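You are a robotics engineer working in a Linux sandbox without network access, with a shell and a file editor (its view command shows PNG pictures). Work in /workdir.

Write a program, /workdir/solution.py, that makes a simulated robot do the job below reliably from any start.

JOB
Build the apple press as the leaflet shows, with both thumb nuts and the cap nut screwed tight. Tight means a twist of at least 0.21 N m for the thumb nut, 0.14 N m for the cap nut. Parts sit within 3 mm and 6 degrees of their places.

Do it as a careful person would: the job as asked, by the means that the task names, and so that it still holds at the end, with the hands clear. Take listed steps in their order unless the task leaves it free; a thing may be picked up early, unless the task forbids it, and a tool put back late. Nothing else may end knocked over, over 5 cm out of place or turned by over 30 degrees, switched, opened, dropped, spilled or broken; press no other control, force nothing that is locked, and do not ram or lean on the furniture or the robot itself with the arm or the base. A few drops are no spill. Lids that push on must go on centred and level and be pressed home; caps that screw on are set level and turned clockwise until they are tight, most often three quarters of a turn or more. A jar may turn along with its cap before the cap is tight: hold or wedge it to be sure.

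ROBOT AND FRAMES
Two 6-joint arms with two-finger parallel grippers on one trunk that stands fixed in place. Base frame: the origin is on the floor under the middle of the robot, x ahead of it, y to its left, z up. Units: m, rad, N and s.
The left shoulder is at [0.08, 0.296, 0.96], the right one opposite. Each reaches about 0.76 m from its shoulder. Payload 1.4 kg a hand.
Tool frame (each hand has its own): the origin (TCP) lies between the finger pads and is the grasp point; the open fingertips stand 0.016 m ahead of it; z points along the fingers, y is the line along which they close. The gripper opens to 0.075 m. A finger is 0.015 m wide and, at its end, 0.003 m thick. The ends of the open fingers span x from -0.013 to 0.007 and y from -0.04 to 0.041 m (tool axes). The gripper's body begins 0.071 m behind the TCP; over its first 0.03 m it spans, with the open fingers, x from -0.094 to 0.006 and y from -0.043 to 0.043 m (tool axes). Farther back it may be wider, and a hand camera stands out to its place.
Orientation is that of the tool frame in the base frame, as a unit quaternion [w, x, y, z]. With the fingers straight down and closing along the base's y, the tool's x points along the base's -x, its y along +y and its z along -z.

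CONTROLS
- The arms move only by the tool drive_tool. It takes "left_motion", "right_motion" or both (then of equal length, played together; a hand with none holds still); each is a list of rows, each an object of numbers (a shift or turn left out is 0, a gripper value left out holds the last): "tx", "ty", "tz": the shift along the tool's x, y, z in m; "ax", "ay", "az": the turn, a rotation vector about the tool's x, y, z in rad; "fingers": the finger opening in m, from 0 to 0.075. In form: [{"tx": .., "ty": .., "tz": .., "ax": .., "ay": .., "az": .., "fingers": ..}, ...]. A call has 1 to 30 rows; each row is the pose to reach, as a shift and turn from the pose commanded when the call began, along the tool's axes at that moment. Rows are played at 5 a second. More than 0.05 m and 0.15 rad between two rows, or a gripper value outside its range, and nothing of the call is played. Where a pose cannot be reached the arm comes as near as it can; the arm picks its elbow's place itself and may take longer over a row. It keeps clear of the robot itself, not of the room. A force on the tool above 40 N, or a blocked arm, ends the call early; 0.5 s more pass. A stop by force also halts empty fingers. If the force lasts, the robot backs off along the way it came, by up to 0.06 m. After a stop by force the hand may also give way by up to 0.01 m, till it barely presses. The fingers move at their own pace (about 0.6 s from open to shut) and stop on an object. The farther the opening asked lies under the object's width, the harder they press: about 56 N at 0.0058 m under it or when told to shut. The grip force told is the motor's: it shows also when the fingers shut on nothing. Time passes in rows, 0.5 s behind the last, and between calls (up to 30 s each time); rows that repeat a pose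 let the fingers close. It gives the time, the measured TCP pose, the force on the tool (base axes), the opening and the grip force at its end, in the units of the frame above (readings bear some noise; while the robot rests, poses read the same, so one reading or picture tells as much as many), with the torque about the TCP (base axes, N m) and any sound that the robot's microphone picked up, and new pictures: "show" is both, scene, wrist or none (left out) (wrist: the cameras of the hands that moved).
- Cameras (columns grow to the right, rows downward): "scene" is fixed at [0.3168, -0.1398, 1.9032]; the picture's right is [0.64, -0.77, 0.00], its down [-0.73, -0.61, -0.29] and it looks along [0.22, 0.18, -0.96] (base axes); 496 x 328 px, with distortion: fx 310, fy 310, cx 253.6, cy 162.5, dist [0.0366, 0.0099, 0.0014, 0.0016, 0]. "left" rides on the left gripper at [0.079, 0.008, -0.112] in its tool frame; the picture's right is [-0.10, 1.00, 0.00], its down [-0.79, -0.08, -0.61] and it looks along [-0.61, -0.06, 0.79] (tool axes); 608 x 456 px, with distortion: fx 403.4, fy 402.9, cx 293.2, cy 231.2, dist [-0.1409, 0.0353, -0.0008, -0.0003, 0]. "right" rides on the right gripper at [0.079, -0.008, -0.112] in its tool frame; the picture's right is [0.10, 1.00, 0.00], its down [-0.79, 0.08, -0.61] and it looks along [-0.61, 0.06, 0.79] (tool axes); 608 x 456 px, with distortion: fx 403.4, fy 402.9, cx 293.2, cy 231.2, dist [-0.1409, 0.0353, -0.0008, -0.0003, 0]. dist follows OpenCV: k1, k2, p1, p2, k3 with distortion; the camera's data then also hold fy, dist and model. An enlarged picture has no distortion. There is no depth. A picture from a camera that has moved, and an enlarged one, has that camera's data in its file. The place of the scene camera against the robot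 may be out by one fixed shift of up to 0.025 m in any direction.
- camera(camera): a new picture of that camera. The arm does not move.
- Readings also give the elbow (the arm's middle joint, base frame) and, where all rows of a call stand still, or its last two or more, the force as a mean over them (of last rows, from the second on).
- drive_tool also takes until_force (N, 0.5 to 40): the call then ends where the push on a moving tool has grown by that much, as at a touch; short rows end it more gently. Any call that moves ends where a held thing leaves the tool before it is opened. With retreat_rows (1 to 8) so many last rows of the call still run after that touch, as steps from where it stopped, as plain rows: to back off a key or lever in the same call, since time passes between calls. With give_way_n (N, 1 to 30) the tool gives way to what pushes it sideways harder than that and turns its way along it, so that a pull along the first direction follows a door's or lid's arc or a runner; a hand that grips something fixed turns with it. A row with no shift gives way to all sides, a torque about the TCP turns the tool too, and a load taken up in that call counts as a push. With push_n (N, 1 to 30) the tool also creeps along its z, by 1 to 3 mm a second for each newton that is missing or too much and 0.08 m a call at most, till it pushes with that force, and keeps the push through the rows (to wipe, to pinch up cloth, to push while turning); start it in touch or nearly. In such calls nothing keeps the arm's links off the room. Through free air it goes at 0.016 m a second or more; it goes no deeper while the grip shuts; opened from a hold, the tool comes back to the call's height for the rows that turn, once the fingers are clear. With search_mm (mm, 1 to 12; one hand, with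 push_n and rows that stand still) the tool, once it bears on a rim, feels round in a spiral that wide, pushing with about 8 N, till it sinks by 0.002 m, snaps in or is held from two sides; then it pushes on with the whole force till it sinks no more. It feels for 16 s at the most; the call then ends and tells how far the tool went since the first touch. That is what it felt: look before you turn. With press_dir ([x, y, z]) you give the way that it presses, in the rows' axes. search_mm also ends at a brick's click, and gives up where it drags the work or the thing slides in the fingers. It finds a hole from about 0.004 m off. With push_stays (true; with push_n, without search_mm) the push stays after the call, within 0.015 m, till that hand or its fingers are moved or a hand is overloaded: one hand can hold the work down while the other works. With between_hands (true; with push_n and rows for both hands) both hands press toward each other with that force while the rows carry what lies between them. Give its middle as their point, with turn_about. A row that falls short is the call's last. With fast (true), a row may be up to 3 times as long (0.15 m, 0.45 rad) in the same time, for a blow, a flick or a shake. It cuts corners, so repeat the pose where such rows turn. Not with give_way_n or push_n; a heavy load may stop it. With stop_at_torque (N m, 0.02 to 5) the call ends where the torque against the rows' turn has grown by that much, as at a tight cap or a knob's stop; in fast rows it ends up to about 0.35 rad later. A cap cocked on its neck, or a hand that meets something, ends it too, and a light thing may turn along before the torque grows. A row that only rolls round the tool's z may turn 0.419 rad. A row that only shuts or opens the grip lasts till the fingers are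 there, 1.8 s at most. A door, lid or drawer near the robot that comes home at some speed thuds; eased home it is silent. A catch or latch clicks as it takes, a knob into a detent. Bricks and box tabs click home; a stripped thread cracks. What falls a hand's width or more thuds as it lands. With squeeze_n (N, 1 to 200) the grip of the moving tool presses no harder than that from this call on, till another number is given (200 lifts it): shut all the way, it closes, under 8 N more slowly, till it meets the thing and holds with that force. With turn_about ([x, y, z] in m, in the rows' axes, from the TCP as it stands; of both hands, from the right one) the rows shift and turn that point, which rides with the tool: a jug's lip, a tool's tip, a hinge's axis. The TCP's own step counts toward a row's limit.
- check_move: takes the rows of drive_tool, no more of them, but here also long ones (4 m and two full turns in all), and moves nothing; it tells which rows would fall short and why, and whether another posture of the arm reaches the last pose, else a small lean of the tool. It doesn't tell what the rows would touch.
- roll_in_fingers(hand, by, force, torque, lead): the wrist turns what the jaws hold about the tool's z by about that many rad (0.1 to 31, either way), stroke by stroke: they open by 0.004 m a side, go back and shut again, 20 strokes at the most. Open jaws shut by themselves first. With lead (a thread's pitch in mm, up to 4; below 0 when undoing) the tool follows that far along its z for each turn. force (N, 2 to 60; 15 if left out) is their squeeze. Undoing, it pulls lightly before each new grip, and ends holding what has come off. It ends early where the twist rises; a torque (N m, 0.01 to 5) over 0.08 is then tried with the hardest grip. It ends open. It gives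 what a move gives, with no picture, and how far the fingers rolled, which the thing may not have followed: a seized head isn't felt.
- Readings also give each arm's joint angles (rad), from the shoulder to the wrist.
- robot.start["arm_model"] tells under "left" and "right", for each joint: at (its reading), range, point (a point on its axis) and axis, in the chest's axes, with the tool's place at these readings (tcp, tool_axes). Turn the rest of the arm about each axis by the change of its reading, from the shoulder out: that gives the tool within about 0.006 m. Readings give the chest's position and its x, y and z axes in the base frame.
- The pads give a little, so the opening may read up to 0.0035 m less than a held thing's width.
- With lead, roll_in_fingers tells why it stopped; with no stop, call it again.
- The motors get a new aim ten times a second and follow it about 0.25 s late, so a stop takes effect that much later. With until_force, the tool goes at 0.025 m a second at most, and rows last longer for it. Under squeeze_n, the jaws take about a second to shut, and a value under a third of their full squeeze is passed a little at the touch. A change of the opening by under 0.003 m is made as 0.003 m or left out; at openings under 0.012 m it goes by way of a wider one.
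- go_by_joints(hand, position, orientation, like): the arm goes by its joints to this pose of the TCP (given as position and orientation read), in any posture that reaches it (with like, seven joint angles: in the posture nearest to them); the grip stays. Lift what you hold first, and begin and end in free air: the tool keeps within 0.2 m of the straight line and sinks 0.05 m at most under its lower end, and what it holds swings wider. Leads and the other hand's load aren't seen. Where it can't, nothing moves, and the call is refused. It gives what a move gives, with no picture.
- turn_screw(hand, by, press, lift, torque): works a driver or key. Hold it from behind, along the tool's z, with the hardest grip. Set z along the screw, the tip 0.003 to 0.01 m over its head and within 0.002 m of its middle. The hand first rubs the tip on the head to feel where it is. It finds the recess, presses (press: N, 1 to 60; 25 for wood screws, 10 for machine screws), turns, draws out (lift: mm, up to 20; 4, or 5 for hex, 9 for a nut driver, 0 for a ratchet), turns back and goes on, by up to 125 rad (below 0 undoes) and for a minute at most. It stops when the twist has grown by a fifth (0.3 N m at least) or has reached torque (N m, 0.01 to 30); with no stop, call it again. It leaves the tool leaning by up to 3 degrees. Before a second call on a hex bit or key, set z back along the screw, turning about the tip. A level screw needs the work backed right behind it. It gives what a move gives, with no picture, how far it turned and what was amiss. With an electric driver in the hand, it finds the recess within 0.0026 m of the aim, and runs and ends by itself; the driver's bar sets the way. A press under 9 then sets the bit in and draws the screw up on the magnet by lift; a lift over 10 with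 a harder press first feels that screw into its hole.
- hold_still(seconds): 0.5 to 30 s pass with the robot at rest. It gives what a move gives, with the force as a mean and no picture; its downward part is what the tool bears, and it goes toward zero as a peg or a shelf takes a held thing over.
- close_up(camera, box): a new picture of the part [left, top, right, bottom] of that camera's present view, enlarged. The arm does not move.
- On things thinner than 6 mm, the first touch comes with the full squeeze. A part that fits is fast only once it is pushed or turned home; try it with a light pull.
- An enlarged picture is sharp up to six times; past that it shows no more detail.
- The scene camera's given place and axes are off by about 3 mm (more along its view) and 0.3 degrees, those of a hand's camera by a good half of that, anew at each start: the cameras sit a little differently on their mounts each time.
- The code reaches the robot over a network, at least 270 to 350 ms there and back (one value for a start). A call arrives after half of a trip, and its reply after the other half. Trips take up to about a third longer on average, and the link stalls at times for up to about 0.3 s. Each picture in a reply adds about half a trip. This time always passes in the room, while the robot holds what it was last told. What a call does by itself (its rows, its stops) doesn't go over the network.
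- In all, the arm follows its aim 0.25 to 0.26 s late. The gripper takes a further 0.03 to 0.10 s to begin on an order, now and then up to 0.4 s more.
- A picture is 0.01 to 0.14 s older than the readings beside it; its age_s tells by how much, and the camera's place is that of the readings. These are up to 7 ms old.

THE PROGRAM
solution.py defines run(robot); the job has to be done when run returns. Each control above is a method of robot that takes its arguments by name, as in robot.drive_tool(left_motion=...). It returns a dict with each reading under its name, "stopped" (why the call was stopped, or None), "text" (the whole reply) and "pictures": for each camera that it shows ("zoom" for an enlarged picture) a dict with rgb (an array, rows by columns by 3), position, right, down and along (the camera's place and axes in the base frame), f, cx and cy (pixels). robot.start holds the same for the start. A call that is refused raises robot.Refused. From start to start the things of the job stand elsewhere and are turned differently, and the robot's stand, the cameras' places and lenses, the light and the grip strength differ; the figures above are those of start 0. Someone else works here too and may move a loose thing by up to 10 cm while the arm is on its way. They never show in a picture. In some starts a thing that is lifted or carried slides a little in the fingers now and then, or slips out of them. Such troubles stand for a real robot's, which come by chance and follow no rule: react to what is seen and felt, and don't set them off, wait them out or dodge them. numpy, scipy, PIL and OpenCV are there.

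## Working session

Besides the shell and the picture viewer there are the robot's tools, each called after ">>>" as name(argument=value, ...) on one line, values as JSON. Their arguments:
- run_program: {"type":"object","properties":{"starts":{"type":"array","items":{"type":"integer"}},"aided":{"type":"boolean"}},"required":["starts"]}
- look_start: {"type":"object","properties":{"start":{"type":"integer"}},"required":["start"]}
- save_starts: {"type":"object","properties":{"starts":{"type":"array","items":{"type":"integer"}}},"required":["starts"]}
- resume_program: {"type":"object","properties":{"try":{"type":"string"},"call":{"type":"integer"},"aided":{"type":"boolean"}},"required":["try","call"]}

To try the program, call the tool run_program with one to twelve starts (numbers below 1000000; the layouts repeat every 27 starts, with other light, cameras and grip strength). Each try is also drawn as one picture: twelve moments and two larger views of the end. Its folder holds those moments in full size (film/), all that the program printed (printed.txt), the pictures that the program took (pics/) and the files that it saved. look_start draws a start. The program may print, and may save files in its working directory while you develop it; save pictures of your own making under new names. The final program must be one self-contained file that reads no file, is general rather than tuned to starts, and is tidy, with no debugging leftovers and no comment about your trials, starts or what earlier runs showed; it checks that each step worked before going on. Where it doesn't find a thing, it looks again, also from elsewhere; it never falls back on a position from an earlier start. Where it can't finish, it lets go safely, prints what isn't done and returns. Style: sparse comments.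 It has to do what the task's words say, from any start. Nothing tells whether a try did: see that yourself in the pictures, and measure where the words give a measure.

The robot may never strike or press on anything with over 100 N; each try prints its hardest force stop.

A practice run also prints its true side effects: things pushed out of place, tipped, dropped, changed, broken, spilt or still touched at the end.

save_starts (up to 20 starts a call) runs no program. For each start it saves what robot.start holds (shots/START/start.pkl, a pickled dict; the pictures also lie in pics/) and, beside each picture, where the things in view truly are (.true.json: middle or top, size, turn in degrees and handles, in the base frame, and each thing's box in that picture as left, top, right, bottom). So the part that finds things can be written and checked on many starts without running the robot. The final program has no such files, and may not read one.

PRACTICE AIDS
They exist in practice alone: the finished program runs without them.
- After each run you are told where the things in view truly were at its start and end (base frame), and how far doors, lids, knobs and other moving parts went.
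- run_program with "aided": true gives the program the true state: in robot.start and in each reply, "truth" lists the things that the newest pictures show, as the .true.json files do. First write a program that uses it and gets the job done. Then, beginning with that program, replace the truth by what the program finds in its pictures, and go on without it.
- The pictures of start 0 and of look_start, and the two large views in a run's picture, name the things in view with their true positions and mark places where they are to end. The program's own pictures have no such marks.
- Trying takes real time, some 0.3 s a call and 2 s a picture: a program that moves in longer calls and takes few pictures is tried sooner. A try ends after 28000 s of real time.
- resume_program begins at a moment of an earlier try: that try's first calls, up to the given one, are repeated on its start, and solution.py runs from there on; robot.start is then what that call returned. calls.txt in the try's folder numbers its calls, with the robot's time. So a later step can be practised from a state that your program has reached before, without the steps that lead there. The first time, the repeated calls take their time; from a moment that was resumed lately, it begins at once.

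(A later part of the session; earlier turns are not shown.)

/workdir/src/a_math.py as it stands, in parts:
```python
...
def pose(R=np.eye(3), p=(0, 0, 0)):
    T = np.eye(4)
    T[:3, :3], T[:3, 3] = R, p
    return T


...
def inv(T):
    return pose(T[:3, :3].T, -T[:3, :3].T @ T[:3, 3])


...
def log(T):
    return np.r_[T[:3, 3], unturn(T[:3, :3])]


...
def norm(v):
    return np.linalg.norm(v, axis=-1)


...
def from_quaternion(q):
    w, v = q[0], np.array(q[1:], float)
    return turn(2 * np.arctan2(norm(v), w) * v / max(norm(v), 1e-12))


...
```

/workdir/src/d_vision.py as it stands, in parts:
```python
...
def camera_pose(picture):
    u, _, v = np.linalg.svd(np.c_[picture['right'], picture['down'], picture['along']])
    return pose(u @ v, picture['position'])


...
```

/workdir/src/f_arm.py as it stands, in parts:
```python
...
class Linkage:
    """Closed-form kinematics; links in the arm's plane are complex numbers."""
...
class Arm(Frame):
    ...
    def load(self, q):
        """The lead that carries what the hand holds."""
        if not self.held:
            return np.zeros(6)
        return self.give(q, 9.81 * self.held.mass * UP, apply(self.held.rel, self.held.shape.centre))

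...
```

```bash
cd /workdir; cat src/a_math.py src/d_vision.py; cat src/b_shapes.py | head -170; cp -r src bak/c7
```

```text
"""Builds the apple press.

Every part is measured by fitting an edge model to the pictures. One Kalman filter
holds the poses of the parts together with the calibration of the arms and cameras.
"""
from contextlib import suppress
from itertools import product

import cv2
import numpy as np
from scipy.linalg import block_diag
from scipy.spatial import ConvexHull
from scipy.spatial.distance import cdist

MM = 0.001
DEG = np.pi / 180
TABLE = 0.74
UP = np.array([0.0, 0.0, 1.0])
DOWN = np.diag([-1.0, 1.0, -1.0])


class Setback(Exception):
    """A step did not work out and may be tried again."""


class Lost(Setback):
    def __init__(self, body):
        super().__init__(f'the {body.name} is not where it was')
        self.body = body


# ---------------------------------------------------------------- geometry

def turn(v):
    return cv2.Rodrigues(np.array(v, float))[0]


def unturn(R):
    return cv2.Rodrigues(np.ascontiguousarray(R))[0].ravel()


def pose(R=np.eye(3), p=(0, 0, 0)):
    T = np.eye(4)
    T[:3, :3], T[:3, 3] = R, p
    return T


def flat(x=0.0, y=0.0, z=0.0, yaw=0.0):
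    return pose(turn([0, 0, yaw]), (x, y, z))


def leaning(p, heading, pitch):
    """A tool pose whose fingers lean from straight down toward the heading."""
    return pose(turn([0, 0, heading]) @ turn([0, -pitch, 0]) @ DOWN, p)


def moved(T, by):
    return pose(T[:3, :3], T[:3, 3] + by)


def inv(T):
    return pose(T[:3, :3].T, -T[:3, :3].T @ T[:3, 3])


def exp(x):
    return pose(turn(x[3:]), x[:3])


def log(T):
    return np.r_[T[:3, 3], unturn(T[:3, :3])]


def between(A, B, t):
    R = turn(t * unturn(B[:3, :3] @ A[:3, :3].T)) @ A[:3, :3]
    return pose(R, A[:3, 3] + t * (B[:3, 3] - A[:3, 3]))


def adjoint(T):
    R, A = T[:3, :3], np.zeros((6, 6))
    A[:3, :3] = A[3:, 3:] = R
    A[:3, 3:] = np.cross(T[:3, 3], R.T).T
    return A


def apply(T, P):
    return P @ T[:3, :3].T + T[:3, 3]


def norm(v):
    return np.linalg.norm(v, axis=-1)


def yaw_of(T):
    return np.arctan2(T[1, 0], T[0, 0])


def tilt_of(T):
    return np.arccos(np.clip(T[2, 2], -1, 1))


def wrap(a, period=2 * np.pi):
    return (a + period / 2) % period - period / 2


def from_quaternion(q):
    w, v = q[0], np.array(q[1:], float)
    return turn(2 * np.arctan2(norm(v), w) * v / max(norm(v), 1e-12))


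def to_quaternion(R):
    v = unturn(R)
    return [float(c) for c in np.r_[np.cos(norm(v) / 2), v * np.sinc(norm(v) / (2 * np.pi)) / 2]]


def spread(xy, z, tilt, yaw):
    """Covariance of a pose from its deviations in mm and degrees."""
    return np.diag(np.r_[np.broadcast_to(xy, 2) * MM, z * MM, np.broadcast_to(tilt, 2) * DEG, yaw * DEG] ** 2)


# ---------------------------------------------------------------- pictures

def camera_pose(picture):
    u, _, v = np.linalg.svd(np.c_[picture['right'], picture['down'], picture['along']])
    return pose(u @ v, picture['position'])


def edge_maps(image):
    """Edge strength for each of eight directions, less the clutter around it."""
    gx, gy = cv2.Sobel(image, -1, 1, 0, scale=1 / 8), cv2.Sobel(image, -1, 0, 1, scale=1 / 8)
    add = np.ones((1, 3), np.float32)
    xx, xy, yy = (cv2.transform(g, add) for g in (gx * gx, gx * gy, gy * gy))
    total = xx + yy + 1e-6
    strength, c2, s2 = total / (total + 25), (xx - yy) / total, 2 * xy / total
    maps = []
    for a in np.arange(8) * np.pi / 4:
        share = (1 + float(np.cos(a)) * c2 + float(np.sin(a)) * s2) / 2
        share *= share
        e = cv2.GaussianBlur(strength * share * share, (0, 0), 0.8)
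        maps.append(e - 0.7 * cv2.blur(e, (11, 11)))
    return np.array(maps)


def direction_bins(normals):
    return np.round(np.arctan2(normals[:, 1], normals[:, 0]) / (np.pi / 8)).astype(int) % 8


class Lens:
    def __init__(self, picture):
        self.size = np.array(picture['rgb'].shape[1::-1])
        self.f = np.array([picture['f'], picture.get('fy', picture['f'])])
        self.c = np.array([picture['cx'], picture['cy']]) - 0.5
        self.dist = np.array(picture.get('dist', np.zeros(5)), float)

    def pixels(self, C):
        z = np.maximum(C[..., 2], 1e-3)
        x, y = C[..., 0] / z, C[..., 1] / z
        k1, k2, p1, p2, k3 = self.dist
        r2 = np.minimum(x * x + y * y, 1.5)
        g = 1 + r2 * (k1 + r2 * (k2 + r2 * k3))
        return np.stack([x * g + 2 * p1 * x * y + p2 * (r2 + 2 * x * x),
                         y * g + p1 * (r2 + 2 * y * y) + 2 * p2 * x * y], -1) * self.f + self.c

    def inside(self, uv, border=3):
        return ((uv > border) & (uv < self.size - 1 - border)).all(-1)


class View(Lens):
    """A picture, and what stood between its camera and the work when it was taken."""

    def __init__(self, picture, camera):
        super().__init__(picture)
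        self.camera, self.rgb = camera, picture['rgb']
        self.image = cv2.GaussianBlur(np.sqrt(self.rgb.astype(np.float32) + 4) * 16, (0, 0), 0.7)
        self._maps = {}

    def maps(self, shrink):
        if shrink not in self._maps:
            image = self.image
            if shrink > 1:
                image = cv2.resize(cv2.GaussianBlur(image, (0, 0), 0.4 * shrink), None, fx=1 / shrink, fy=1 / shrink)
            self._maps[shrink] = edge_maps(image)
        return self._maps[shrink]

    def peaks(self, uv, normals, reach):
        """Places and strengths of the edges that cross each normal."""
        steps = np.arange(-reach - 2, reach + 3)
        profile = 0
        for side in (-1.5, 0, 1.5):
            at = (uv + side * normals[:, ::-1] * [-1, 1])[:, None] + normals[:, None] * steps[:, None]
            at = at.astype(np.float32)
            profile += cv2.remap(self.image, at[..., 0], at[..., 1], cv2.INTER_LINEAR,
                                 borderMode=cv2.BORDER_REPLICATE) / 3
        slope = norm(profile[:, 2:] - profile[:, :-2]) / 2
        a, b, c = slope[:, :-2], slope[:, 1:-1], slope[:, 2:]
        top = (b > a) & (b >= c) & (b > 1.2)
        place = steps[2:-2] + np.where(top, 0.5 * (a - c) / np.minimum(a - 2 * b + c, -1e-6), 0)
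        return place, np.where(top, b * b / (b * b + 16), 0)


class Match:
    """Fits a shape to a view, from a pose T in the camera's frame with covariance S."""

    def __init__(self, view, shape, T, S, screens):
        self.view, self.shape, self.screens = view, shape, screens
        self.prior, self.T, self.S = T, T, S
        A = adjoint(pose(p=shape.centre))
        self.loose = 1.5 * S + A @ spread(0.6, 0.6, 0.3, 0.3) @ A.T
        self.quality, self.count, self.share, self.surprise = 0.0, 0, 0.0, 0.0
        self.information = self.pull = None

    def sample(self, spacing):
        eye = inv(self.T)[:3, 3]
        self.scale = self.view.f[0] / norm(eye - self.shape.centre)
        P, D, E = self.shape.outline(eye, spacing / self.scale)
        length = norm(np.cross(D, eye - P)) / norm(eye - P)
        even = np.diff(np.floor(np.cumsum(length)), prepend=0) > 0
        P, D, E = P[even], D[even], E[even]
        C = apply(self.T, P)
        inside = self.view.inside(self.view.pixels(C)) & (C[:, 2] > 0.02)
        keep = np.flatnonzero(inside)[::inside.sum() // 900 + 1]
        facing = keep[~self.shape.hides(P[keep], eye)]
        keep = facing[~self.screens(C[facing])]
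        self.P, self.D, self.count = P[keep], D[keep], len(keep)
        self.edges = E[keep, None] == np.unique(E[keep])
        self.share = inside.mean() * len(keep) / max(len(facing), 1)
        return self.count >= 12

    def linearise(self):
        """Pixels, their normals, and how the pixels move with the pose."""
        C, R = apply(self.T, self.P), self.T[:3, :3]
        uv = self.view.pixels(C)
        G = np.stack([self.view.pixels(C + 1e-5 * axis) - uv for axis in R.T], -1) / 1e-5
        along = np.einsum('nuc,nc->nu', G, self.D)
        normals = along[:, ::-1] * [1, -1] / (norm(along)[:, None] + 1e-9)
        return uv, normals, np.concatenate([G, np.cross(self.P[:, None], G)], -1)

    def search(self):
        """Beam search through the likely poses, from coarse edge maps to fine ones."""
        rng = np.random.default_rng(0)
        root = np.linalg.cholesky(self.loose)
        J = self.linearise()[2].reshape(-1, 6) @ root
        _, blur, axes = np.linalg.svd(J / np.sqrt(self.count), full_matrices=False)
        if blur[0] < 1.5:
            return True
        root = root @ axes.T
        shrink = int(2 ** np.clip(np.floor(np.log2(blur[0] / 3)), 0, 3))
        beam = best = np.zeros(6)
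        width = np.full(6, 1.4)
        for shrink in [s for s in (8, 4, 2, 1) for _ in range(2) if s <= shrink]:
            pick = slice(None, None, self.count // 200 + 1)
            uv, normals, J = (a[pick] for a in self.linearise())
            beam = np.atleast_2d(beam)
            trials = beam[np.arange(2500) % len(beam)] + width * (blur > 0.4) * rng.standard_normal((2500, 6))
            trials[:len(beam)] = beam
            maps = self.view.maps(shrink)
            shifts = ((trials - best) @ root.T).astype(np.float32)
            x, y = (np.clip((uv[:, k] + 0.5 + shifts @ J[:, k].T.astype(np.float32)) / shrink, 0,
                            maps.shape[2 - k] - 1).astype(int) for k in (0, 1))
            score = maps[direction_bins(normals), y, x].mean(1) - 0.002 * (trials ** 2).sum(1)
            beam = trials[np.argsort(-score)[:25]]
            best, width = beam[0], np.minimum(0.9 * shrink / np.maximum(blur, 1e-6), 0.7)
            self.T = self.prior @ exp(root @ best)
        return self.sample(5)

    def run(self):
        if not self.sample(5) or not self.search():
            return self
        # Three more unknowns take up how much the thing is wider, deeper or taller than its model.
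        priors = block_diag(np.linalg.inv(self.loose), np.eye(3) / (0.2 * MM) ** 2)
        for width in (2.0, 1.4, 1.0, 0.8):
            uv, normals, J = self.linearise()
            J = np.einsum('nu,nuc->nc', normals, J)
            J = np.c_[J, J[:, :3] * np.tanh((self.P - self.shape.centre) / (3 * MM))]
            place, strength = self.view.peaks(uv, normals, int(3 * width + 1))
            strength *= self.view.inside(uv)[:, None]
            noise = (0.3 ** 2 + (0.12 * MM * self.scale) ** 2) * max(self.count / 25, 1)
            offset, step = np.r_[log(inv(self.prior) @ self.T), 0, 0, 0], np.zeros(9)
            for _ in range(6):
                w = strength * np.exp(-0.5 * ((place - (J @ step)[:, None]) / width) ** 2)
                total = w.sum(1)
                target, weight = (w * place).sum(1) / (total + 1e-9), total / (total + 0.15)
                W = J.T * weight / noise
                step = np.linalg.solve(W @ J + priors, W @ target - priors @ offset)
            self.T = self.T @ exp(step[:6])
        self.quality = weight.mean()
        self.weigh(np.c_[J[:, :6], target - J[:, :6] @ step[:6], J[:, 6:], self.edges], weight / noise)
        return self

    def weigh(self, A, weight):
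        """What the fit tells of the pose, given that sizes and whole edges may be a little off."""
        H = (A.T * weight) @ A
        slack = np.r_[[0.2 * MM] * 3, np.full(len(H) - 10, 0.2 * MM * self.scale)]
        H = H[:7, :7] - H[:7, 7:] @ np.linalg.solve(H[7:, 7:] + np.diag(slack ** -2), H[7:, :7])
        self.information, self.pull = H[:6, :6], H[:6, 6]
        offset = log(inv(self.prior) @ self.T)
        tug = self.tug(offset, self.S)
        rest = self.S @ tug - offset
        self.surprise = np.sqrt(tug @ self.S @ tug + rest @ self.information @ rest + 1e-9)

    def tug(self, offset, S):
        return np.linalg.solve(np.eye(6) + self.information @ S, self.information @ offset + self.pull)

    @property
    def good(self):
        return self.quality > (0.55 if self.surprise < 6 else 0.64) + 4 / max(self.count, 1)


# ---------------------------------------------------------------- shapes

def ngon(r, n=12, x=0.0, y=0.0, phase=0.0):
    a = phase + np.arange(n) * 2 * np.pi / n
    return np.c_[x + r * np.cos(a), y + r * np.sin(a)]


def octagon(half):
    return ngon(half / np.cos(np.pi / 8), 8, phase=np.pi / 8)


def rect(hx, hy, x=0.0, y=0.0):
    return np.array([[x + hx, y + hy], [x - hx, y + hy], [x - hx, y - hy], [x + hx, y - hy]], float)


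def level(outline, z):
    return np.c_[outline, np.full(len(outline), z)]


def turned(outline, a):
    return outline @ turn([0, 0, a])[:2, :2].T


class Shape:
    """The edges and convex solids of a thing, given in mm and kept in m."""

    def __init__(self):
        self.lines, self.circles, self.cones, self.tori, self.hulls = [], [], [], [], []

    def edge(self, a, b):
        self.lines.append(np.array([a, b], float) * MM)

    def loop(self, outline, z):
        P = level(outline, z)
        for a, b in zip(P, np.roll(P, -1, 0)):
            self.edge(a, b)

    def circle(self, r, z, x=0.0, y=0.0):
        self.circles.append(np.array([x, y, z, r]) * MM)

    def solid(self, *corners):
        self.hulls.append(np.vstack(corners) * MM)

    def prism(self, outline, z0, z1, top=None, ends=(0, 1), ribs=True):
        top = outline if top is None else top
        self.solid(level(outline, z0), level(top, z1))
        for end in ends:
            self.loop((outline, top)[end], (z0, z1)[end])
        if ribs:
            for a, b in zip(level(outline, z0), level(top, z1)):
                self.edge(a, b)

    def cylinder(self, r, z0, z1, x=0.0, y=0.0, ends=(0, 1), solid=True):
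        self.cones.append(np.array([x, y, z0, z1, r]) * MM)
        if solid:
            self.solid(level(ngon(r, 16, x, y), z0), level(ngon(r, 16, x, y), z1))
        for end in ends:
            self.circle(r, (z0, z1)[end], x, y)

    def tube(self, outer, inner, z0, z1, skip=()):
        for k in range(len(outer)):
            if k not in skip:
                piece = np.array([outer[k - 1], outer[k], inner[k], inner[k - 1]])
                self.solid(level(piece, z0), level(piece, z1))

    def done(self):
        self.lines = np.array(self.lines).reshape(-1, 2, 3)
        self.circles = np.array(self.circles).reshape(-1, 4)
        hulls = [ConvexHull(H) for H in self.hulls]
        faces = [np.unique(np.round(H.equations, 7), axis=0) for H in hulls]
        self.faces = np.array([np.resize(F, (max(map(len, faces)), 4)) for F in faces])
        self.low = np.array([H.min(0) for H in self.hulls])
        self.high = np.array([H.max(0) for H in self.hulls])
        self.corners = np.vstack(self.hulls)
        self.centre = (self.low.min(0) + self.high.max(0)) / 2
        self.radius = norm(self.corners - self.centre).max()
        self._triangles = np.vstack([H.points[H.simplices] for H in hulls])
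        self._skins = {}
        return self

    def skin(self, step):
        """Points spread over the surface."""
        if step not in self._skins:
            points = []
            for a, b, c in self._triangles:
                n = int(max(norm(b - a), norm(c - a), norm(c - b)) / (0.7 * step)) + 1
                i, j = np.triu_indices(n + 1)
                points.append(a + np.outer(i, b - a) / n + np.outer(j - i, c - a) / n)
            P = np.vstack([self.corners] + points)
            keep = np.unique(np.round(P / step).astype(int) @ [1, 1 << 10, 1 << 20], return_index=True)[1]
            self._skins[step] = np.vstack([np.unique(self.corners, axis=0), P[keep[keep >= len(self.corners)]]])
        return self._skins[step]

    def outline(self, eye, step):
        """Points and directions along every edge and silhouette, and the edge that each is on."""
        lines = [self.lines]
        for x, y, z0, z1, r in self.cones:
            d = np.hypot(eye[0] - x, eye[1] - y)
            if d > r:
                for side in (-1, 1):
                    a = np.arctan2(eye[1] - y, eye[0] - x) + side * np.arccos(r / d)
                    lines.append([[[x + r * np.cos(a), y + r * np.sin(a), z] for z in (z0, z1)]])
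        lines = np.vstack(lines)
        along = lines[:, 1] - lines[:, 0]
        i, t = self._divide(norm(along), step)
        P, D, E = [lines[i, 0] + t[:, None] * along[i]], [along[i] / norm(along[i])[:, None]], [i]
        i, t = self._divide(2 * np.pi * self.circles[:, 3], step)
        out = np.c_[np.cos(2 * np.pi * t), np.sin(2 * np.pi * t), 0 * t]
        P.append(self.circles[i, :3] + self.circles[i, 3:] * out)
        D.append(np.cross(UP, out))
        E.append(len(lines) + i)
        for R, r, z in self.tori:
            out = level(ngon(1, int(2 * np.pi * R / step) + 1), 0)
            core = R * out + z * UP
            across, height = ((eye - core) * out).sum(1), eye[2] - z
            for side in (-1, 1):
                b = np.arctan2(height, across) + side * np.arccos(np.minimum(r / np.hypot(height, across), 1))
                P.append(core + r * (np.cos(b)[:, None] * out + np.sin(b)[:, None] * UP))
                D.append(np.cross(UP, out))
                E.append(np.full(len(out), len(lines) + len(self.circles) + len(E)))
        return np.vstack(P), np.vstack(D), np.concatenate(E)

    @staticmethod
    def _divide(lengths, step):
        n = (lengths / step + 0.7).astype(int)
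        i = np.repeat(np.arange(len(n)), n)
        return i, (np.arange(len(i)) - (np.cumsum(n) - n)[i] + 0.5) / n[i]

    def hides(self, P, eye, grow=-0.3 * MM):
        """Which of the points lie behind this shape, seen from the eye."""
        V = eye - P
        C = (self.low + self.high) / 2 - eye
        nearest = np.clip(-(V @ C.T) / (V * V).sum(1)[:, None], 0, 1)
        gap = (C * C).sum(1) + 2 * nearest * (V @ C.T) + nearest ** 2 * (V * V).sum(1)[:, None]
        i, k = np.nonzero(gap < (norm(self.high - self.low) / 2 + abs(grow)) ** 2)
        F = self.faces[k]
        a = np.einsum('nfc,nc->nf', F[..., :3], P[i]) + F[..., 3] - grow
        b = np.einsum('nfc,nc->nf', F[..., :3], V[i])
        b[np.abs(b) < 1e-9] = 1e-9
        enter = np.where(b < 0, -a / b, 0).max(1, initial=0)
        leave = np.where(b > 0, -a / b, 1).min(1, initial=1)
        hidden = np.zeros(len(P), bool)
        hidden[i[enter < leave]] = True
        return hidden

    def distance(self, P, radii, cap):
        """The least distance of the spheres from this shape, up to the cap."""
        near = norm(np.maximum(np.maximum(self.low.min(0) - P, P - self.high.max(0)), 0)) < cap + radii
        P, radii = P[near], radii[near]
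        box = norm(np.maximum(np.maximum(self.low - P[:, None], P[:, None] - self.high), 0))
        i, k = np.nonzero(box < cap + radii[:, None])
        F = self.faces[k]
        d = (np.einsum('nfc,nc->nf', F[..., :3], P[i]) + F[..., 3]).max(1, initial=-1)
        return (np.where(d > 0, np.maximum(d, box[i, k]), d) - radii[i]).min(initial=cap)
```

```bash
cd /workdir; ls runs | tail -20; ls tmp/*.py tmp/*.sh; cat tmp/n.sh; cat tmp/c8.py; cat tmp/ov.py; cat tmp/tr.py
```

```text
037_start29
037_start31
037_start32
037_start33
037_start35
037_start36
037_start37
037_start38
038_start39
038_start40
038_start41
038_start42
038_start44
038_start45
038_start46
038_start48
038_start49
038_start50
038_start51
038_start52
tmp/a1.py
tmp/a10.py
tmp/a11.py
tmp/a2.py
tmp/a3.py
tmp/a3b.py
tmp/a3c.py
tmp/a4.py
tmp/a5.py
tmp/a6.py
tmp/a7.py
tmp/a8.py
tmp/a9.py
tmp/b.sh
tmp/c1.py
tmp/c2.py
tmp/c3.py
tmp/c4.py
tmp/c5.py
tmp/c6.py
tmp/c7.py
tmp/c8.py
tmp/cfg.py
tmp/chk.py
tmp/cmp.py
tmp/cq.py
tmp/d1.py
tmp/d2.py
tmp/dr4.py
tmp/dr5.py
tmp/dry.py
tmp/dry2.py
tmp/dry3.py
tmp/e.py
tmp/e1.py
tmp/e2.py
tmp/e3.py
tmp/e4.py
tmp/f1.py
tmp/f2.py
tmp/f3.py
tmp/fc.py
tmp/fp.py
tmp/fw.py
tmp/g1.py
tmp/g2.py
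tmp/h1.py
tmp/h2.py
tmp/h3.py
tmp/h4.py
tmp/h5.py
tmp/lag.py
tmp/mont.py
tmp/mv.py
tmp/mv2.py
tmp/n.sh
tmp/old.py
tmp/ov.py
tmp/p1.py
tmp/p2.py
tmp/p3.py
tmp/p4.py
tmp/pics.py
tmp/r1.py
tmp/r2.py
tmp/r3.py
tmp/r4.py
tmp/r5.py
tmp/r6.py
tmp/r7.py
tmp/reach.py
tmp/sheet.py
tmp/st.py
tmp/stiff.py
tmp/t1.py
tmp/t2.py
tmp/t3.py
tmp/t4.py
tmp/tr.py
tmp/w.py
tmp/x1.py
tmp/x2.py
tmp/x3.py
tmp/x4.py
tmp/x5.py
#!/bin/bash
# n.sh RUN FROM [TO]
awk -v a=$2 -v b=${3:-99999} '{n=substr($1,2,length($1)-2)+0; if (n>=a && n<=b) print}' /workdir/runs/$1*/notes.txt | grep -v 'proposal\|None stops so far' | sed 's/ [0-9.]*s$//; s/, / /g; s/  */ /g' | cut -c1-170
import sys; A=sys.argv[1:]; sys.argv=sys.argv[:1]
exec(open('/workdir/dev/off.py').read())
L,M=pickle.load(open(rundir(A[0])+'/log.pkl','rb')); s=A[3]; last=0
lk=Linkage(L[0][2]['arm_model'][s],np.array(L[0][2]['chest position']))
for n in range(int(A[1]),int(A[2])):
    name,k,r,t=L[n]
    if s+'_position' in r:
        print(n,name[:6],len(k.get(s+'_motion',[])),round(r['time_s']-last,1),(np.array(r[s+'_position'])*1000).round(1),np.array(r[s+'_joint angles']),r[s+'_contact_force'],r[s+'_grip_width'],[l[:50] for l in r['text'].split('\n') if ('hand' in l or 'longer' in l) and 'truth' not in l][:1]); last=r['time_s']
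    else: print(n,name,k.get('camera'), list(r))
for n in A[4:]:
    for row in L[int(n)][1][s+'_motion']: print('   ',np.array([v for v in row.values()]))
# ov.py RUN calls cols scale [names] : pictures with the fitted edges of the last observation of each body
import sys
exec(open('/workdir/dev/off.py').read())
d = rundir(sys.argv[1]); L, M = pickle.load(open(d + '/log.pkl', 'rb')); S = pickle.load(open(d + '/seen.pkl', 'rb'))
calls = [int(c) for c in sys.argv[2].split(',')]; cols = int(sys.argv[3]); sc = float(sys.argv[4]); names = sys.argv[5].split(',') if len(sys.argv) > 5 else None
first = min(s['n'] for s in S); base = 0
if 'arm_model' not in L[0][2] or len(L) - 1 < max(s['n'] for s in S): base = int(open(d + '/notes.txt').read().split(']')[0][1:])
KN = {k.name: k for k in (STAND, BEAM, RING, HOOP, PLATE, WHEEL, NUT, CAP, STAVE, RACK)}
I = []
for c in calls:
    p = list(unpack(L[c - base][2])['pictures'].values())[0]; v = View(p, None); im = canvas(v, sc); cam = L[c - base][1].get('camera')
    nxt = L[c + 1 - base] if c + 1 - base < len(L) else ('', {})
    ns = (c, c + 1) if nxt[0] in ('camera', 'close_up') and nxt[1].get('camera') != cam else (c,)
    for s in S:
        if s['n'] in ns and s['cam'] == cam and (names is None or s['body'] in names) and s['count'] >= 12 and 'hand' not in s['body']:
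            v.T = s['camT']; v.hand = s['hands']; kind = ([k for k, T, me in s['all'] if me] + [KN[s['body']]])[0]
            overlay(v, kind.shape, s['T'], sc, [(k.shape, T) for k, T, me in s['all'] if not me], im, (0, 255, 0) if s['good'] else (0, 0, 255))
    if cam != 'scene': im = np.ascontiguousarray(im[::-1, ::-1])
    cv2.putText(im, str(c), (5, 20), 0, 0.7, (255, 255, 0), 2); I.append(im)
sheet(I, cols)
# tr.py RUN lo hi name : changes in the true state of things
import pickle,glob,sys
d=sorted(glob.glob(f'/workdir/runs/{sys.argv[1]}*'))[0]; L,M=pickle.load(open(d+'/log.pkl','rb'))
base=0 if 'arm_model' in L[0][2] and L[0][2].get('time_s',1)<.5 else int(open(d+'/notes.txt').read().split(']')[0][1:])
last=None
for n in range(int(sys.argv[2]),min(int(sys.argv[3])+1,len(L)+base)):
    name,k,r,t=L[n-base]; T=r.get('truth')
    if T is None: continue
    if isinstance(T,dict): T=T.get('things',T)
    cur=[(x['name'][-5:],*[round(c*1000) for c in x['centre']],int(x['yaw']),x.get('tilt')) for x in T if any(w in x['name'] for w in sys.argv[4].split(','))]
    if cur!=last: print(n,name[:6],str(cur).replace("'",'').replace(',',''))
    last=cur
```

```bash
cd /workdir/tmp/w1; cat > ../s1.py <<'E'
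import sys; A=sys.argv[1:]; sys.argv=sys.argv[:1]
exec(open('/workdir/dev/off.py').read())
import glob, collections
for d in sorted(glob.glob('/workdir/runs/'+A[0]+'*'))[:int(A[1])]:
    L,M=pickle.load(open(d+'/log.pkl','rb')); st=L[0][2]
    out=collections.defaultdict(list)
    for s in ('left','right'):
        lk=Linkage(st['arm_model'][s],np.array(st['chest position']))
        mount=inv(lk.start)@camera_pose(st['pictures'][s])
        def rd(r): return pose(from_quaternion(r[s+'_orientation']), r[s+'_position'])
        print(s,'start',(log(inv(lk.start)@rd(st))*1000).round(2), st[s+'_orientation'], st['pictures'][s]['position'], st['pictures'][s]['right'])
        T=rd(st); lastmove=None; k0=0
        for n,(name,k,r,t) in enumerate(L[1:],1):
            if s+'_position' in r:
                T=rd(r)
                if s+'_motion' in k: lastmove=(n,k); k0=0
                else: k0+=1
            elif k.get('camera')==s:
                p=list(r['pictures'].values())[0]
                e=log(inv(T)@camera_pose(p)@inv(mount))
                out[s,name,min(k0,1), bool(lastmove and lastmove[1].get('fast'))].append(e)
    for k,v in sorted(out.items()):
        v=np.array(v)*1000; print(k,len(v),'med',np.median(v,0).round(2),'sd',v.std(0).round(2),'p90',np.percentile(norm(v[:,:3]),90).round(2),norm(v[:,:3]).max().round(1))
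E
python ../s1.py 038 2
```

```text
left start [ 0.2   0.    0.    1.04 -0.49  1.06] [-0.007, -0.004, 1.0, -0.002] [0.152 0.506 1.108] [ 0.088  0.996 -0.004]
right start [ 0.1   0.    0.2   0.62  0.69 -1.7 ] [-0.01, 0.003, 1.0, -0.003] [ 0.21  -0.43   1.109] [-0.09   0.996 -0.003]
('left', 'camera', 0, False) 11 med [-0.55 -0.11 -0.5   0.04 -0.05  0.18] sd [0.39 0.28 0.27 0.8  1.8  1.13] p90 1.43 1.4
('left', 'camera', 1, False) 1 med [-0.81 -0.49 -0.68 -1.19 -0.55  0.42] sd [0. 0. 0. 0. 0. 0.] p90 1.16 1.2
('left', 'close_up', 0, False) 47 med [-0.67 -0.27 -0.48 -0.1   0.36 -0.02] sd [0.36 0.55 0.31 1.3  1.39 0.96] p90 1.47 2.1
('left', 'close_up', 0, True) 1 med [-0.89  1.49 -0.68 -8.19 -4.63 -7.55] sd [0. 0. 0. 0. 0. 0.] p90 1.86 1.9
('left', 'close_up', 1, False) 34 med [-0.77 -0.6  -0.33  0.32  0.66  0.07] sd [0.36 0.39 0.27 0.96 0.61 0.83] p90 1.54 1.7
('right', 'camera', 0, False) 8 med [-0.04 -0.14  0.29  0.52 -0.09  0.77] sd [0.46 0.25 0.23 0.96 0.91 0.57] p90 0.8 1.2
('right', 'close_up', 0, False) 55 med [ 0.32 -0.23  0.14  0.64 -0.2   0.06] sd [0.41 0.29 0.42 0.94 1.09 1.01] p90 1.05 1.3
('right', 'close_up', 0, True) 3 med [  0.68   4.48  -0.87 -22.01  -2.59 -16.41] sd [0.18 0.36 0.15 1.17 0.98 3.59] p90 4.9 4.9
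('right', 'close_up', 1, False) 31 med [ 0.15 -0.23  0.23 -0.43 -0.04  0.23] sd [0.31 0.19 0.3  0.8  0.85 0.88] p90 0.84 0.9
left start [ 0.1   0.2  -0.1   1.8  -1.1  -0.81] [0.002, 0.0, 1.0, 0.003] [0.233 0.252 1.137] [0.097 0.995 0.009]
right start [ 0.    0.1  -0.   -1.55 -0.04 -0.26] [-0.004, 0.005, 1.0, -0.003] [ 0.214 -0.425  1.107] [-0.089  0.996 -0.005]
('left', 'camera', 0, False) 12 med [-0.03 -0.21 -0.18 -0.93  0.1   0.61] sd [0.23 0.33 0.11 0.88 0.95 0.81] p90 0.78 1.1
('left', 'camera', 1, False) 1 med [-0.09 -0.24 -0.33  0.08  1.3   0.81] sd [0. 0. 0. 0. 0. 0.] p90 0.42 0.4
('left', 'close_up', 0, False) 35 med [-0.13 -0.39 -0.25 -0.43 -0.08  1.04] sd [0.36 0.48 0.2  0.95 1.15 0.93] p90 1.23 1.4
('left', 'close_up', 1, False) 18 med [-0.05 -0.93 -0.28  0.07  0.87  0.86] sd [0.23 0.4  0.16 0.67 0.81 0.72] p90 1.24 1.5
('right', 'camera', 0, False) 10 med [-0.38 -0.3  -0.07  0.05 -0.36  0.12] sd [0.24 0.24 0.12 0.83 0.84 1.18] p90 0.72 1.0
('right', 'close_up', 0, False) 45 med [-0.37 -0.22 -0.22  0.11 -0.41  1.1 ] sd [0.46 0.33 0.28 0.96 1.84 1.04] p90 0.95 2.2
('right', 'close_up', 1, False) 23 med [-0.37 -0.02 -0.32 -0.06 -0.85  1.18] sd [0.14 0.3  0.17 0.84 0.72 0.75] p90 0.8 1.1
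```

```bash
cd /workdir; grep -H "SETBACK\|GAVE UP\|END" runs/03[3-8]*/printed.txt | sed 's/runs.//; s/.printed.txt//' | cut -c1-150
```

```text
034_start28:[311] 621s SETBACK the fingers met something at the plate take
034_start28:[462] 998s SETBACK the thumb nut does not get tight drive
034_start28:[645] 1440s SETBACK the cap nut is not where it was reach
034_start28:[662] 1462s SETBACK the cap nut is lost recover
034_start28:[679] 1485s SETBACK the cap nut is lost recover
034_start28:[695] 1507s SETBACK the cap nut is lost recover
034_start28:[712] 1530s SETBACK the cap nut is lost recover
034_start28:[730] 1554s SETBACK the cap nut is lost recover
034_start28:[730] 1554s GAVE UP cap the cap nut is lost
034_start28:[730] 1554s END cap real 3757
034_start34:[47] 100s SETBACK the ring is not where it was reach
034_start34:[647] 1519s END clear real 3765
034_start43:[222] 440s SETBACK the stave does not go in fit
034_start43:[346] 653s SETBACK the stave jams fit
034_start43:[380] 732s SETBACK the stave is not where it was reach
034_start43:[417] 795s SETBACK the stave is not where it was reach
034_start43:[496] 951s SETBACK the stave is not where it was reach
034_start43:[513] 975s SETBACK the stave is lost recover
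034_start43:[530] 1002s SETBACK the stave is not where it was reach
034_start43:[546] 1022s SETBACK the stave is lost recover
034_start43:[562] 1042s SETBACK the stave is lost recover
034_start43:[578] 1063s SETBACK the stave is lost recover
034_start43:[578] 1063s GAVE UP stave8 the stave is lost
034_start43:[578] 1063s END stave8 real 2364
034_start47:[453] 956s SETBACK no free way reach
034_start47:[567] 1259s SETBACK the cap nut is not where it was reach
034_start47:[574] 1278s SETBACK the cap nut is not where it was reach
034_start47:[580] 1292s SETBACK the cap nut is not where it was reach
034_start47:[586] 1306s SETBACK the cap nut is not where it was reach
034_start47:[592] 1321s SETBACK the cap nut is not where it was reach
034_start47:[598] 1335s SETBACK the cap nut is not where it was reach
034_start47:[598] 1335s GAVE UP cap the cap nut is not where it was
034_start47:[598] 1335s END cap real 3325
035_start10:[171] 380s END stave4 real 853
035_start11:[161] 349s END stave4 real 795
035_start13:[158] 352s END stave4 real 770
035_start14:[177] 382s END stave4 real 829
035_start15:[174] 356s END stave4 real 785
035_start17:[46] 111s SETBACK the ring is not where it was reach
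035_start17:[52] 125s SETBACK no place to hand over the ring staffed
035_start17:[54] 134s SETBACK no place to hand over the ring staffed
035_start17:[54] 134s SETBACK no place to hand over the ring staffed
035_start17:[54] 134s SETBACK no place to hand over the ring staffed
035_start17:[54] 134s SETBACK no place to hand over the ring staffed
035_start17:[54] 134s GAVE UP ring no place to hand over the ring
035_start17:[54] 134s END ring real 297
035_start18:[162] 349s END stave4 real 752
035_start2:[183] 392s END stave4 real 901
035_start21:[164] 363s END stave4 real 800
035_start4:[170] 372s END stave4 real 827
035_start5:[178] 407s END stave4 real 862
035_start6:[162] 373s END stave4 real 841
036_start17:[46] 110s SETBACK the ring is not where it was reach
036_start17:[66] 157s SETBACK the ring is not where it was staffed
036_start17:[90] 208s END ring real 344
037_start22:[331] 711s SETBACK the left arm met something follow
037_start22:[338] 725s SETBACK 'NoneType' object has no attribute 'loosen' let_go
037_start22:[351] 757s SETBACK the left arm met something follow
037_start22:[354] 763s SETBACK the left arm met something follow
037_start22:[360] 774s SETBACK 'NoneType' object has no attribute 'loosen' let_go
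037_start22:[456] 1034s SETBACK no free way reach
037_start22:[532] 1275s SETBACK the wheel is not where it was follow
037_start22:[678] 1643s END clear real 3853
037_start23:[350] 708s SETBACK the left arm met something follow
037_start23:[358] 722s SETBACK 'NoneType' object has no attribute 'loosen' let_go
037_start23:[371] 755s SETBACK the left arm met something follow
037_start23:[374] 761s SETBACK the left arm met something follow
037_start23:[379] 771s SETBACK 'NoneType' object has no attribute 'loosen' let_go
037_start23:[389] 796s SETBACK the left arm met something follow
037_start23:[389] 796s GAVE UP beam the left arm met something
037_start23:[393] 803s END beam real 1712
037_start24:[479] 1072s SETBACK no free way approach
037_start24:[483] 1090s SETBACK 'NoneType' object has no attribute 'loosen' let_go
037_start24:[483] 1090s SETBACK no free way recover
037_start24:[483] 1090s SETBACK no free way recover
037_start24:[483] 1090s SETBACK no free way recover
037_start24:[483] 1090s SETBACK no free way recover
037_start24:[483] 1090s GAVE UP nut2 no free way
037_start24:[483] 1090s END nut2 real 2491
037_start26:[665] 1577s SETBACK the cap nut is not where it was drive
037_start26:[696] 1641s END clear real 3892
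037_start29:[364] 730s SETBACK the plate is not where it was reach
037_start29:[393] 782s SETBACK the plate is lost recover
037_start29:[421] 829s SETBACK the plate is lost recover
037_start29:[449] 876s SETBACK the plate is lost recover
037_start29:[477] 921s SETBACK the plate is lost recover
037_start29:[813] 1774s END clear real 4139
037_start31:[623] 1473s END clear real 3531
037_start32:[647] 1533s END clear real 3652
037_start33:[297] 664s SETBACK the plate is not where it was follow
037_start33:[634] 1560s END clear real 3636
037_start35:[477] 1018s SETBACK the thumb nut is not where it was reach
037_start35:[715] 1626s END clear real 3804
037_start36:[49] 109s SETBACK the ring is not where it was reach
037_start36:[317] 693s SETBACK the fingers met something at the hoop take
037_start36:[504] 1153s SETBACK the thumb nut is not where it was reach
037_start36:[711] 1722s END clear real 3931
037_start37:[410] 962s SETBACK the thumb nut is not where it was reach
037_start37:[641] 1570s END clear real 3653
037_start38:[690] 1639s END clear real 3902
038_start39:[157] 365s SETBACK the stave is not where it was follow
038_start39:[645] 1584s END clear real 2951
038_start40:[362] 822s SETBACK the thumb nut is not where it was reach
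038_start40:[377] 858s SETBACK the thumb nut is not where it was follow
038_start40:[387] 876s SETBACK the thumb nut is not where it was reach
038_start40:[393] 891s SETBACK the thumb nut is not where it was reach
038_start40:[399] 906s SETBACK the thumb nut is not where it was reach
038_start40:[405] 920s SETBACK the thumb nut is not where it was reach
038_start40:[405] 920s GAVE UP nut1 the thumb nut is not where it was
038_start40:[406] 926s END nut1 real 1775
038_start41:[597] 1444s SETBACK the cap nut is not where it was drive
038_start41:[629] 1510s SETBACK the cap nut is lost recover
038_start41:[659] 1566s SETBACK the cap nut is lost recover
038_start41:[687] 1623s SETBACK the cap nut is lost recover
038_start41:[715] 1677s SETBACK the cap nut is lost recover
038_start41:[743] 1731s SETBACK the cap nut is lost recover
038_start41:[743] 1731s GAVE UP cap the cap nut is lost
038_start41:[744] 1737s END cap real 3137
038_start42:[638] 1588s END clear real 2963
038_start44:[643] 1573s END clear real 3065
038_start45:[261] 558s SETBACK the hoop is not where it was reach
038_start45:[277] 598s SETBACK the hoop is not where it was staffed
038_start45:[657] 1573s END clear real 2998
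038_start46:[359] 762s SETBACK the plate cannot be made out in the hand line_up
038_start46:[452] 958s SETBACK the thumb nut is not where it was reach
038_start46:[757] 1771s END clear real 3258
038_start48:[55] 131s SETBACK the ring is not where it was follow
038_start48:[705] 1785s END clear real 3358
038_start49:[327] 720s SETBACK the plate cannot be made out in the hand line_up
038_start49:[375] 834s SETBACK the left arm met something follow
038_start49:[499] 1177s SETBACK no free way reach
038_start49:[727] 1811s END clear real 3366
038_start50:[395] 862s SETBACK the plate cannot be made out in the hand line_up
038_start50:[736] 1769s END clear real 3282
038_start51:[665] 1613s END clear real 3057
038_start52:[228] 505s SETBACK the left arm fell short approach
038_start52:[723] 1707s END clear real 3161
```

```bash
cd /workdir; grep -h "  spin" runs/038*/notes.txt | sed 's/.*\[\(.*\)\].*/\1/' | python -c "
import sys,numpy as np
v=np.array([[float(x) for x in l.split()] for l in sys.stdin if len(l.split())==3]); n=np.linalg.norm(v,axis=1)
print(len(v),np.percentile(n,[50,75,90,97,99,100]).round(1), np.percentile(v[:,2],[1,5,50,95,99]))"; grep -h "screw " runs/038*/notes.txt | awk '{print $4,$5,$8}' | sort | uniq -c; cat dev/ed.py
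```

```text
500 [ 5.3  6.8  9.1 14.7 22.1 45.8] [-3.402 -2.6   -0.2    7.405 13.104]
      1 left cap 55
      2 left thumb 32
      4 left thumb 40
      9 left thumb 48
      2 left thumb 55
      6 right cap 40
      5 right cap 48
     14 right cap 55
      4 right cap 63
      2 right thumb 25
      9 right thumb 32
     12 right thumb 40
     10 right thumb 48
      2 right thumb 55
def edit(p,*pairs):
    p='/workdir/'+p; s=open(p).read()
    for a,b in pairs:
        assert s.count(a)==1,(p,s.count(a),a)
        s=s.replace(a,b)
    open(p,'w').write(s)
```

```bash
cd /workdir; for x in "037_start22 526 533" "037_start33 291 298" "038_start39 151 158" "038_start40 370 378" "038_start48 49 56"; do echo == $x; tmp/n.sh $x | grep -v "see \|reach miss" | cut -c1-220; done
```

```text
== 037_start22 526 533
[530] 1271s closed 31.0 of 32.0 55.3
[531] 1274s drive_tool: stopped in row 7 (right hand): the held thing left the tool; the commanded pose is now the measured one stopped in row 7 (right hand): the held th
[532] 1275s SETBACK the wheel is not where it was follow
== 037_start33 291 298
[293] 651s closed 25.7 of 26.3 59.2
[296] 662s drive_tool: stopped in row 5 (right hand): the held thing left the tool; the commanded pose is now the measured one stopped in row 5 (right hand): the held thi
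[297] 664s SETBACK the plate is not where it was follow
== 038_start39 151 158
[156] 362s closed 13.1 of 14.0 54.5
[157] 365s SETBACK the stave is not where it was follow
== 038_start40 370 378
[374] 850s closed 29.0 of 29.5 57.5
[376] 856s drive_tool: stopped in row 10 (right hand): the held thing left the tool; the commanded pose is now the measured one heard: thud|stopped in row 10 (right hand)
[377] 858s SETBACK the thumb nut is not where it was follow
== 038_start48 49 56
[53] 127s closed 20.6 of 20.8 51.6
[54] 130s drive_tool: stopped in row 7 (right hand): the held thing left the tool; the commanded pose is now the measured one stopped in row 7 (right hand): the held thin
[55] 131s SETBACK the ring is not where it was follow
```

```bash
cd /workdir; tmp/n.sh 038_start46 340 362; echo; tmp/n.sh 038_start49 318 330
```

```text
[340] 736s stand by 0.64 [np.float64(0.97) np.float64(0.91) np.float64(0.86) np.float64(0.81)]
[343] 739s see left f713 stand: n=177 q=0.76 s=3.7 ok [1.4 -0.9 0.4 -0.1 0.2 -0.0]
[343] 739s see left f713 hoop: n=163 q=0.77 s=3.3 ok [0.4 -0.2 0.7 -0.0 0.5 0.0]
[343] 739s see right f609 stand: n=80 q=0.84 s=1.8 ok [-0.1 -0.2 1.7 0.2 0.2 0.2]
[343] 739s see right f609 hoop: n=81 q=0.83 s=1.1 ok [-0.8 0.2 0.4 0.1 -0.1 0.0]
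[343] 739s see left f713 plate: n=136 q=0.76 s=1.0 ok [2.0 0.1 0.7 -0.2 0.2 -0.4]
[343] 739s see right f609 plate: n=327 q=0.80 s=4.0 ok [-0.1 0.6 -0.7 0.5 -0.4 0.7]
[343] 739s error [4.6 2.0 122.1 0.2 -0.1 0.3] sd [0.175 0.21 0.163 0.111 0.132 1.931]
[347] 745s see left f731 stand: n=178 q=0.77 s=2.7 ok [-0.4 -0.3 -0.6 -0.1 0.2 0.1]
[347] 745s see left f731 hoop: n=154 q=0.78 s=1.4 ok [-0.1 0.3 0.1 -0.1 0.2 -0.1]
[347] 745s see right f607 stand: n=90 q=0.85 s=1.5 ok [0.2 1.0 1.0 0.3 0.0 -0.0]
[347] 745s see right f607 hoop: n=95 q=0.84 s=1.2 ok [-0.6 0.1 0.3 -0.0 -0.1 -0.1]
[347] 745s see left f731 plate: n=141 q=0.82 s=1.2 ok [0.2 -0.2 0.5 -0.2 0.1 -0.9]
[347] 745s see right f607 plate: n=325 q=0.78 s=3.1 ok [0.2 0.2 -0.7 0.2 -0.3 0.8]
[347] 745s error [3.1 1.0 115.2 0.2 -1.6 -0.1] sd [0.156 0.179 0.152 0.095 0.125 1.866]
[347] 745s trim [2.0 0.7 -0.0 -0.0 -0.1 -0.1] at 13.2
[348] 749s nudge [0. 0. 9.4 0. 0. 4.9] [ 0. 0. 8.5 0. -0.6 2.1]
[348] 749s trim [0.2 0.1 -0.0 -0.1 0.0 -0.1] at 10.2
[349] 751s swung to 94.0 0.5 [-0.8 -0.1 94.5 -0.3 0.9 -0.1]
[353] 756s see left f1184 stand: n=191 q=0.77 s=3.0 ok [-0.2 -0.3 0.1 0.1 0.1 0.3]
[353] 756s see left f1184 hoop: n=285 q=0.79 s=1.1 ok [-0.2 0.5 0.1 0.0 0.2 -0.2]
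[353] 756s see right f607 hoop: n=315 q=0.80 s=2.4 ok [0.4 -1.0 1.9 -0.0 -0.4 -0.2]
[353] 756s see left f1184 plate: n=28 q=0.73 s=2.1 ok [-3.9 -1.4 0.1 -0.8 3.0 -0.0]
[353] 756s see right f607 plate: n=47 q=0.84 s=3.6 ok [2.1 0.6 -0.0 0.8 -2.4 -0.0]
[353] 756s error [0.1 1.3 14.5 -0.1 0.3 -0.0] sd [0.489 0.375 0.201 0.165 0.406 1.946]
[353] 756s trim [-3.7 0.7 -0.0 -0.3 1.9 -0.0] at 13.5
[354] 760s nudge [ 0. 0. 33.4 -46.3 -5.4 0. ] [ -0.4 0. 35. -43.4 -6.7 0. ]
[354] 760s trim [-1.2 -0.2 -0.0 -0.4 0.5 -0.2] at 5.9
[355] 762s nudge [ 0. 0. 0. -5. 0. 0.] [-0.1 0. 0.8 -4.5 -1. 0. ]
[355] 762s trim [-0.3 -0.2 -0.0 -0.4 0.3 -0.2] at 6.1
[357] 762s see left f1209 stand: n=178 q=0.76 s=3.6 ok [0.5 -0.4 0.0 0.1 0.0 0.2]
[357] 762s see left f1209 hoop: n=278 q=0.80 s=1.7 ok [-0.1 0.3 -0.0 -0.0 0.1 0.1]
[357] 762s see right f609 hoop: n=225 q=0.83 s=2.0 ok [-0.2 0.3 -0.4 -0.1 0.0 -0.1]
[357] 762s error [1.7 0.1 7.5 -0.3 -0.5 -0.3] sd [0.494 0.363 0.223 0.162 0.403 1.945]
[359] 762s see left f1209 stand: n=179 q=0.74 s=2.2 ok [0.0 -0.1 -0.2 0.1 0.1 0.1]
[359] 762s see left f1209 hoop: n=280 q=0.81 s=1.4 ok [-0.1 0.3 -0.0 -0.0 0.1 0.0]
[359] 762s see right f609 hoop: n=227 q=0.83 s=0.9 ok [-0.1 0.0 -0.1 -0.1 -0.0 -0.1]
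[359] 762s see left f1209 plate: n=28 q=0.66 s=4.5 BAD [-2.9 -1.5 19.7 -2.2 6.9 0.2]
[359] 762s error [1.8 0.2 7.7 -0.3 -0.5 -0.3] sd [9.383 2.595 5.005 2.007 7.257 3.368]
[359] 762s SETBACK the plate cannot be made out in the hand line_up
[362] 779s lowered to 0.0 2 [-4.9 -1.0 -1.0 -0.2 0.7 0.0] [-0.3 -0.7 7.2]

[319] 710s see left f722 stand: n=116 q=0.79 s=2.4 ok [-0.4 -0.6 -0.4 -0.1 0.2 0.0]
[319] 710s see left f722 hoop: n=160 q=0.80 s=0.9 ok [-0.1 0.0 -0.0 -0.0 0.1 -0.1]
[319] 710s see right f636 stand: n=40 q=0.81 s=1.0 ok [0.7 0.6 0.2 0.1 -0.1 -0.1]
[319] 710s see right f636 hoop: n=67 q=0.84 s=1.3 ok [-0.3 0.4 0.4 -0.0 -0.1 0.1]
[319] 710s see left f722 plate: n=136 q=0.81 s=1.5 ok [-0.0 -0.5 0.2 -0.4 0.1 -0.0]
[319] 710s see right f636 plate: n=291 q=0.78 s=2.7 ok [0.3 0.3 -0.2 0.4 -0.3 -0.5]
[319] 710s error [1.5 -0.3 115.8 1.0 -1.1 -0.5] sd [0.179 0.149 0.143 0.096 0.12 2.124]
[319] 710s trim [0.8 -1.3 -0.0 -0.1 -0.2 -0.5] at 13.8
[320] 714s nudge [ 0. 0. 0. 0. 0. -17.1] [ 0. 0. -3.7 3.3 0. -11.1]
[320] 714s trim [0.3 -0.5 -0.0 0.2 0.1 -1.0] at 14.8
[321] 716s swung to 94.0 0.5 [-0.4 -1.3 92.4 -0.6 0.8 -1.0]
[325] 720s see left f1200 stand: n=124 q=0.75 s=1.8 ok [-0.4 -0.6 0.5 -0.1 0.0 0.2]
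[325] 720s see left f1200 hoop: n=259 q=0.79 s=1.1 ok [-0.1 0.0 0.0 -0.2 0.1 -0.0]
[325] 720s see right f636 hoop: n=244 q=0.82 s=2.2 ok [0.6 1.6 1.4 0.1 -0.3 0.2]
[325] 720s see left f1200 plate: n=19 q=0.65 s=1.6 BAD [-0.6 -1.3 0.5 -1.2 1.2 -0.1]
[325] 720s error [1.1 2.6 10.6 0.7 -0.6 0.2] sd [1.747 1.098 1.028 0.764 1.307 2.195]
[327] 720s see left f1209 stand: n=127 q=0.74 s=1.8 ok [-0.4 -0.7 0.2 -0.1 -0.0 0.1]
[327] 720s see left f1209 hoop: n=255 q=0.79 s=0.9 ok [-0.1 -0.1 -0.0 -0.1 0.1 -0.0]
[327] 720s see right f636 hoop: n=250 q=0.80 s=0.7 ok [-0.1 0.2 0.0 0.1 -0.1 0.1]
[327] 720s see left f1209 plate: n=24 q=0.54 s=2.8 BAD [9.5 4.7 -0.3 0.3 -1.8 11.7]
[327] 720s error [1.3 2.6 10.6 0.7 -0.6 0.2] sd [8.582 4.992 5.104 3.851 6.63 3.518]
[327] 720s SETBACK the plate cannot be made out in the hand line_up
[330] 735s lowered to 0.0 2 [-2.1 -0.7 -0.4 -0.1 0.1 -0.2] [-0.4 -0.2 5.2]
```

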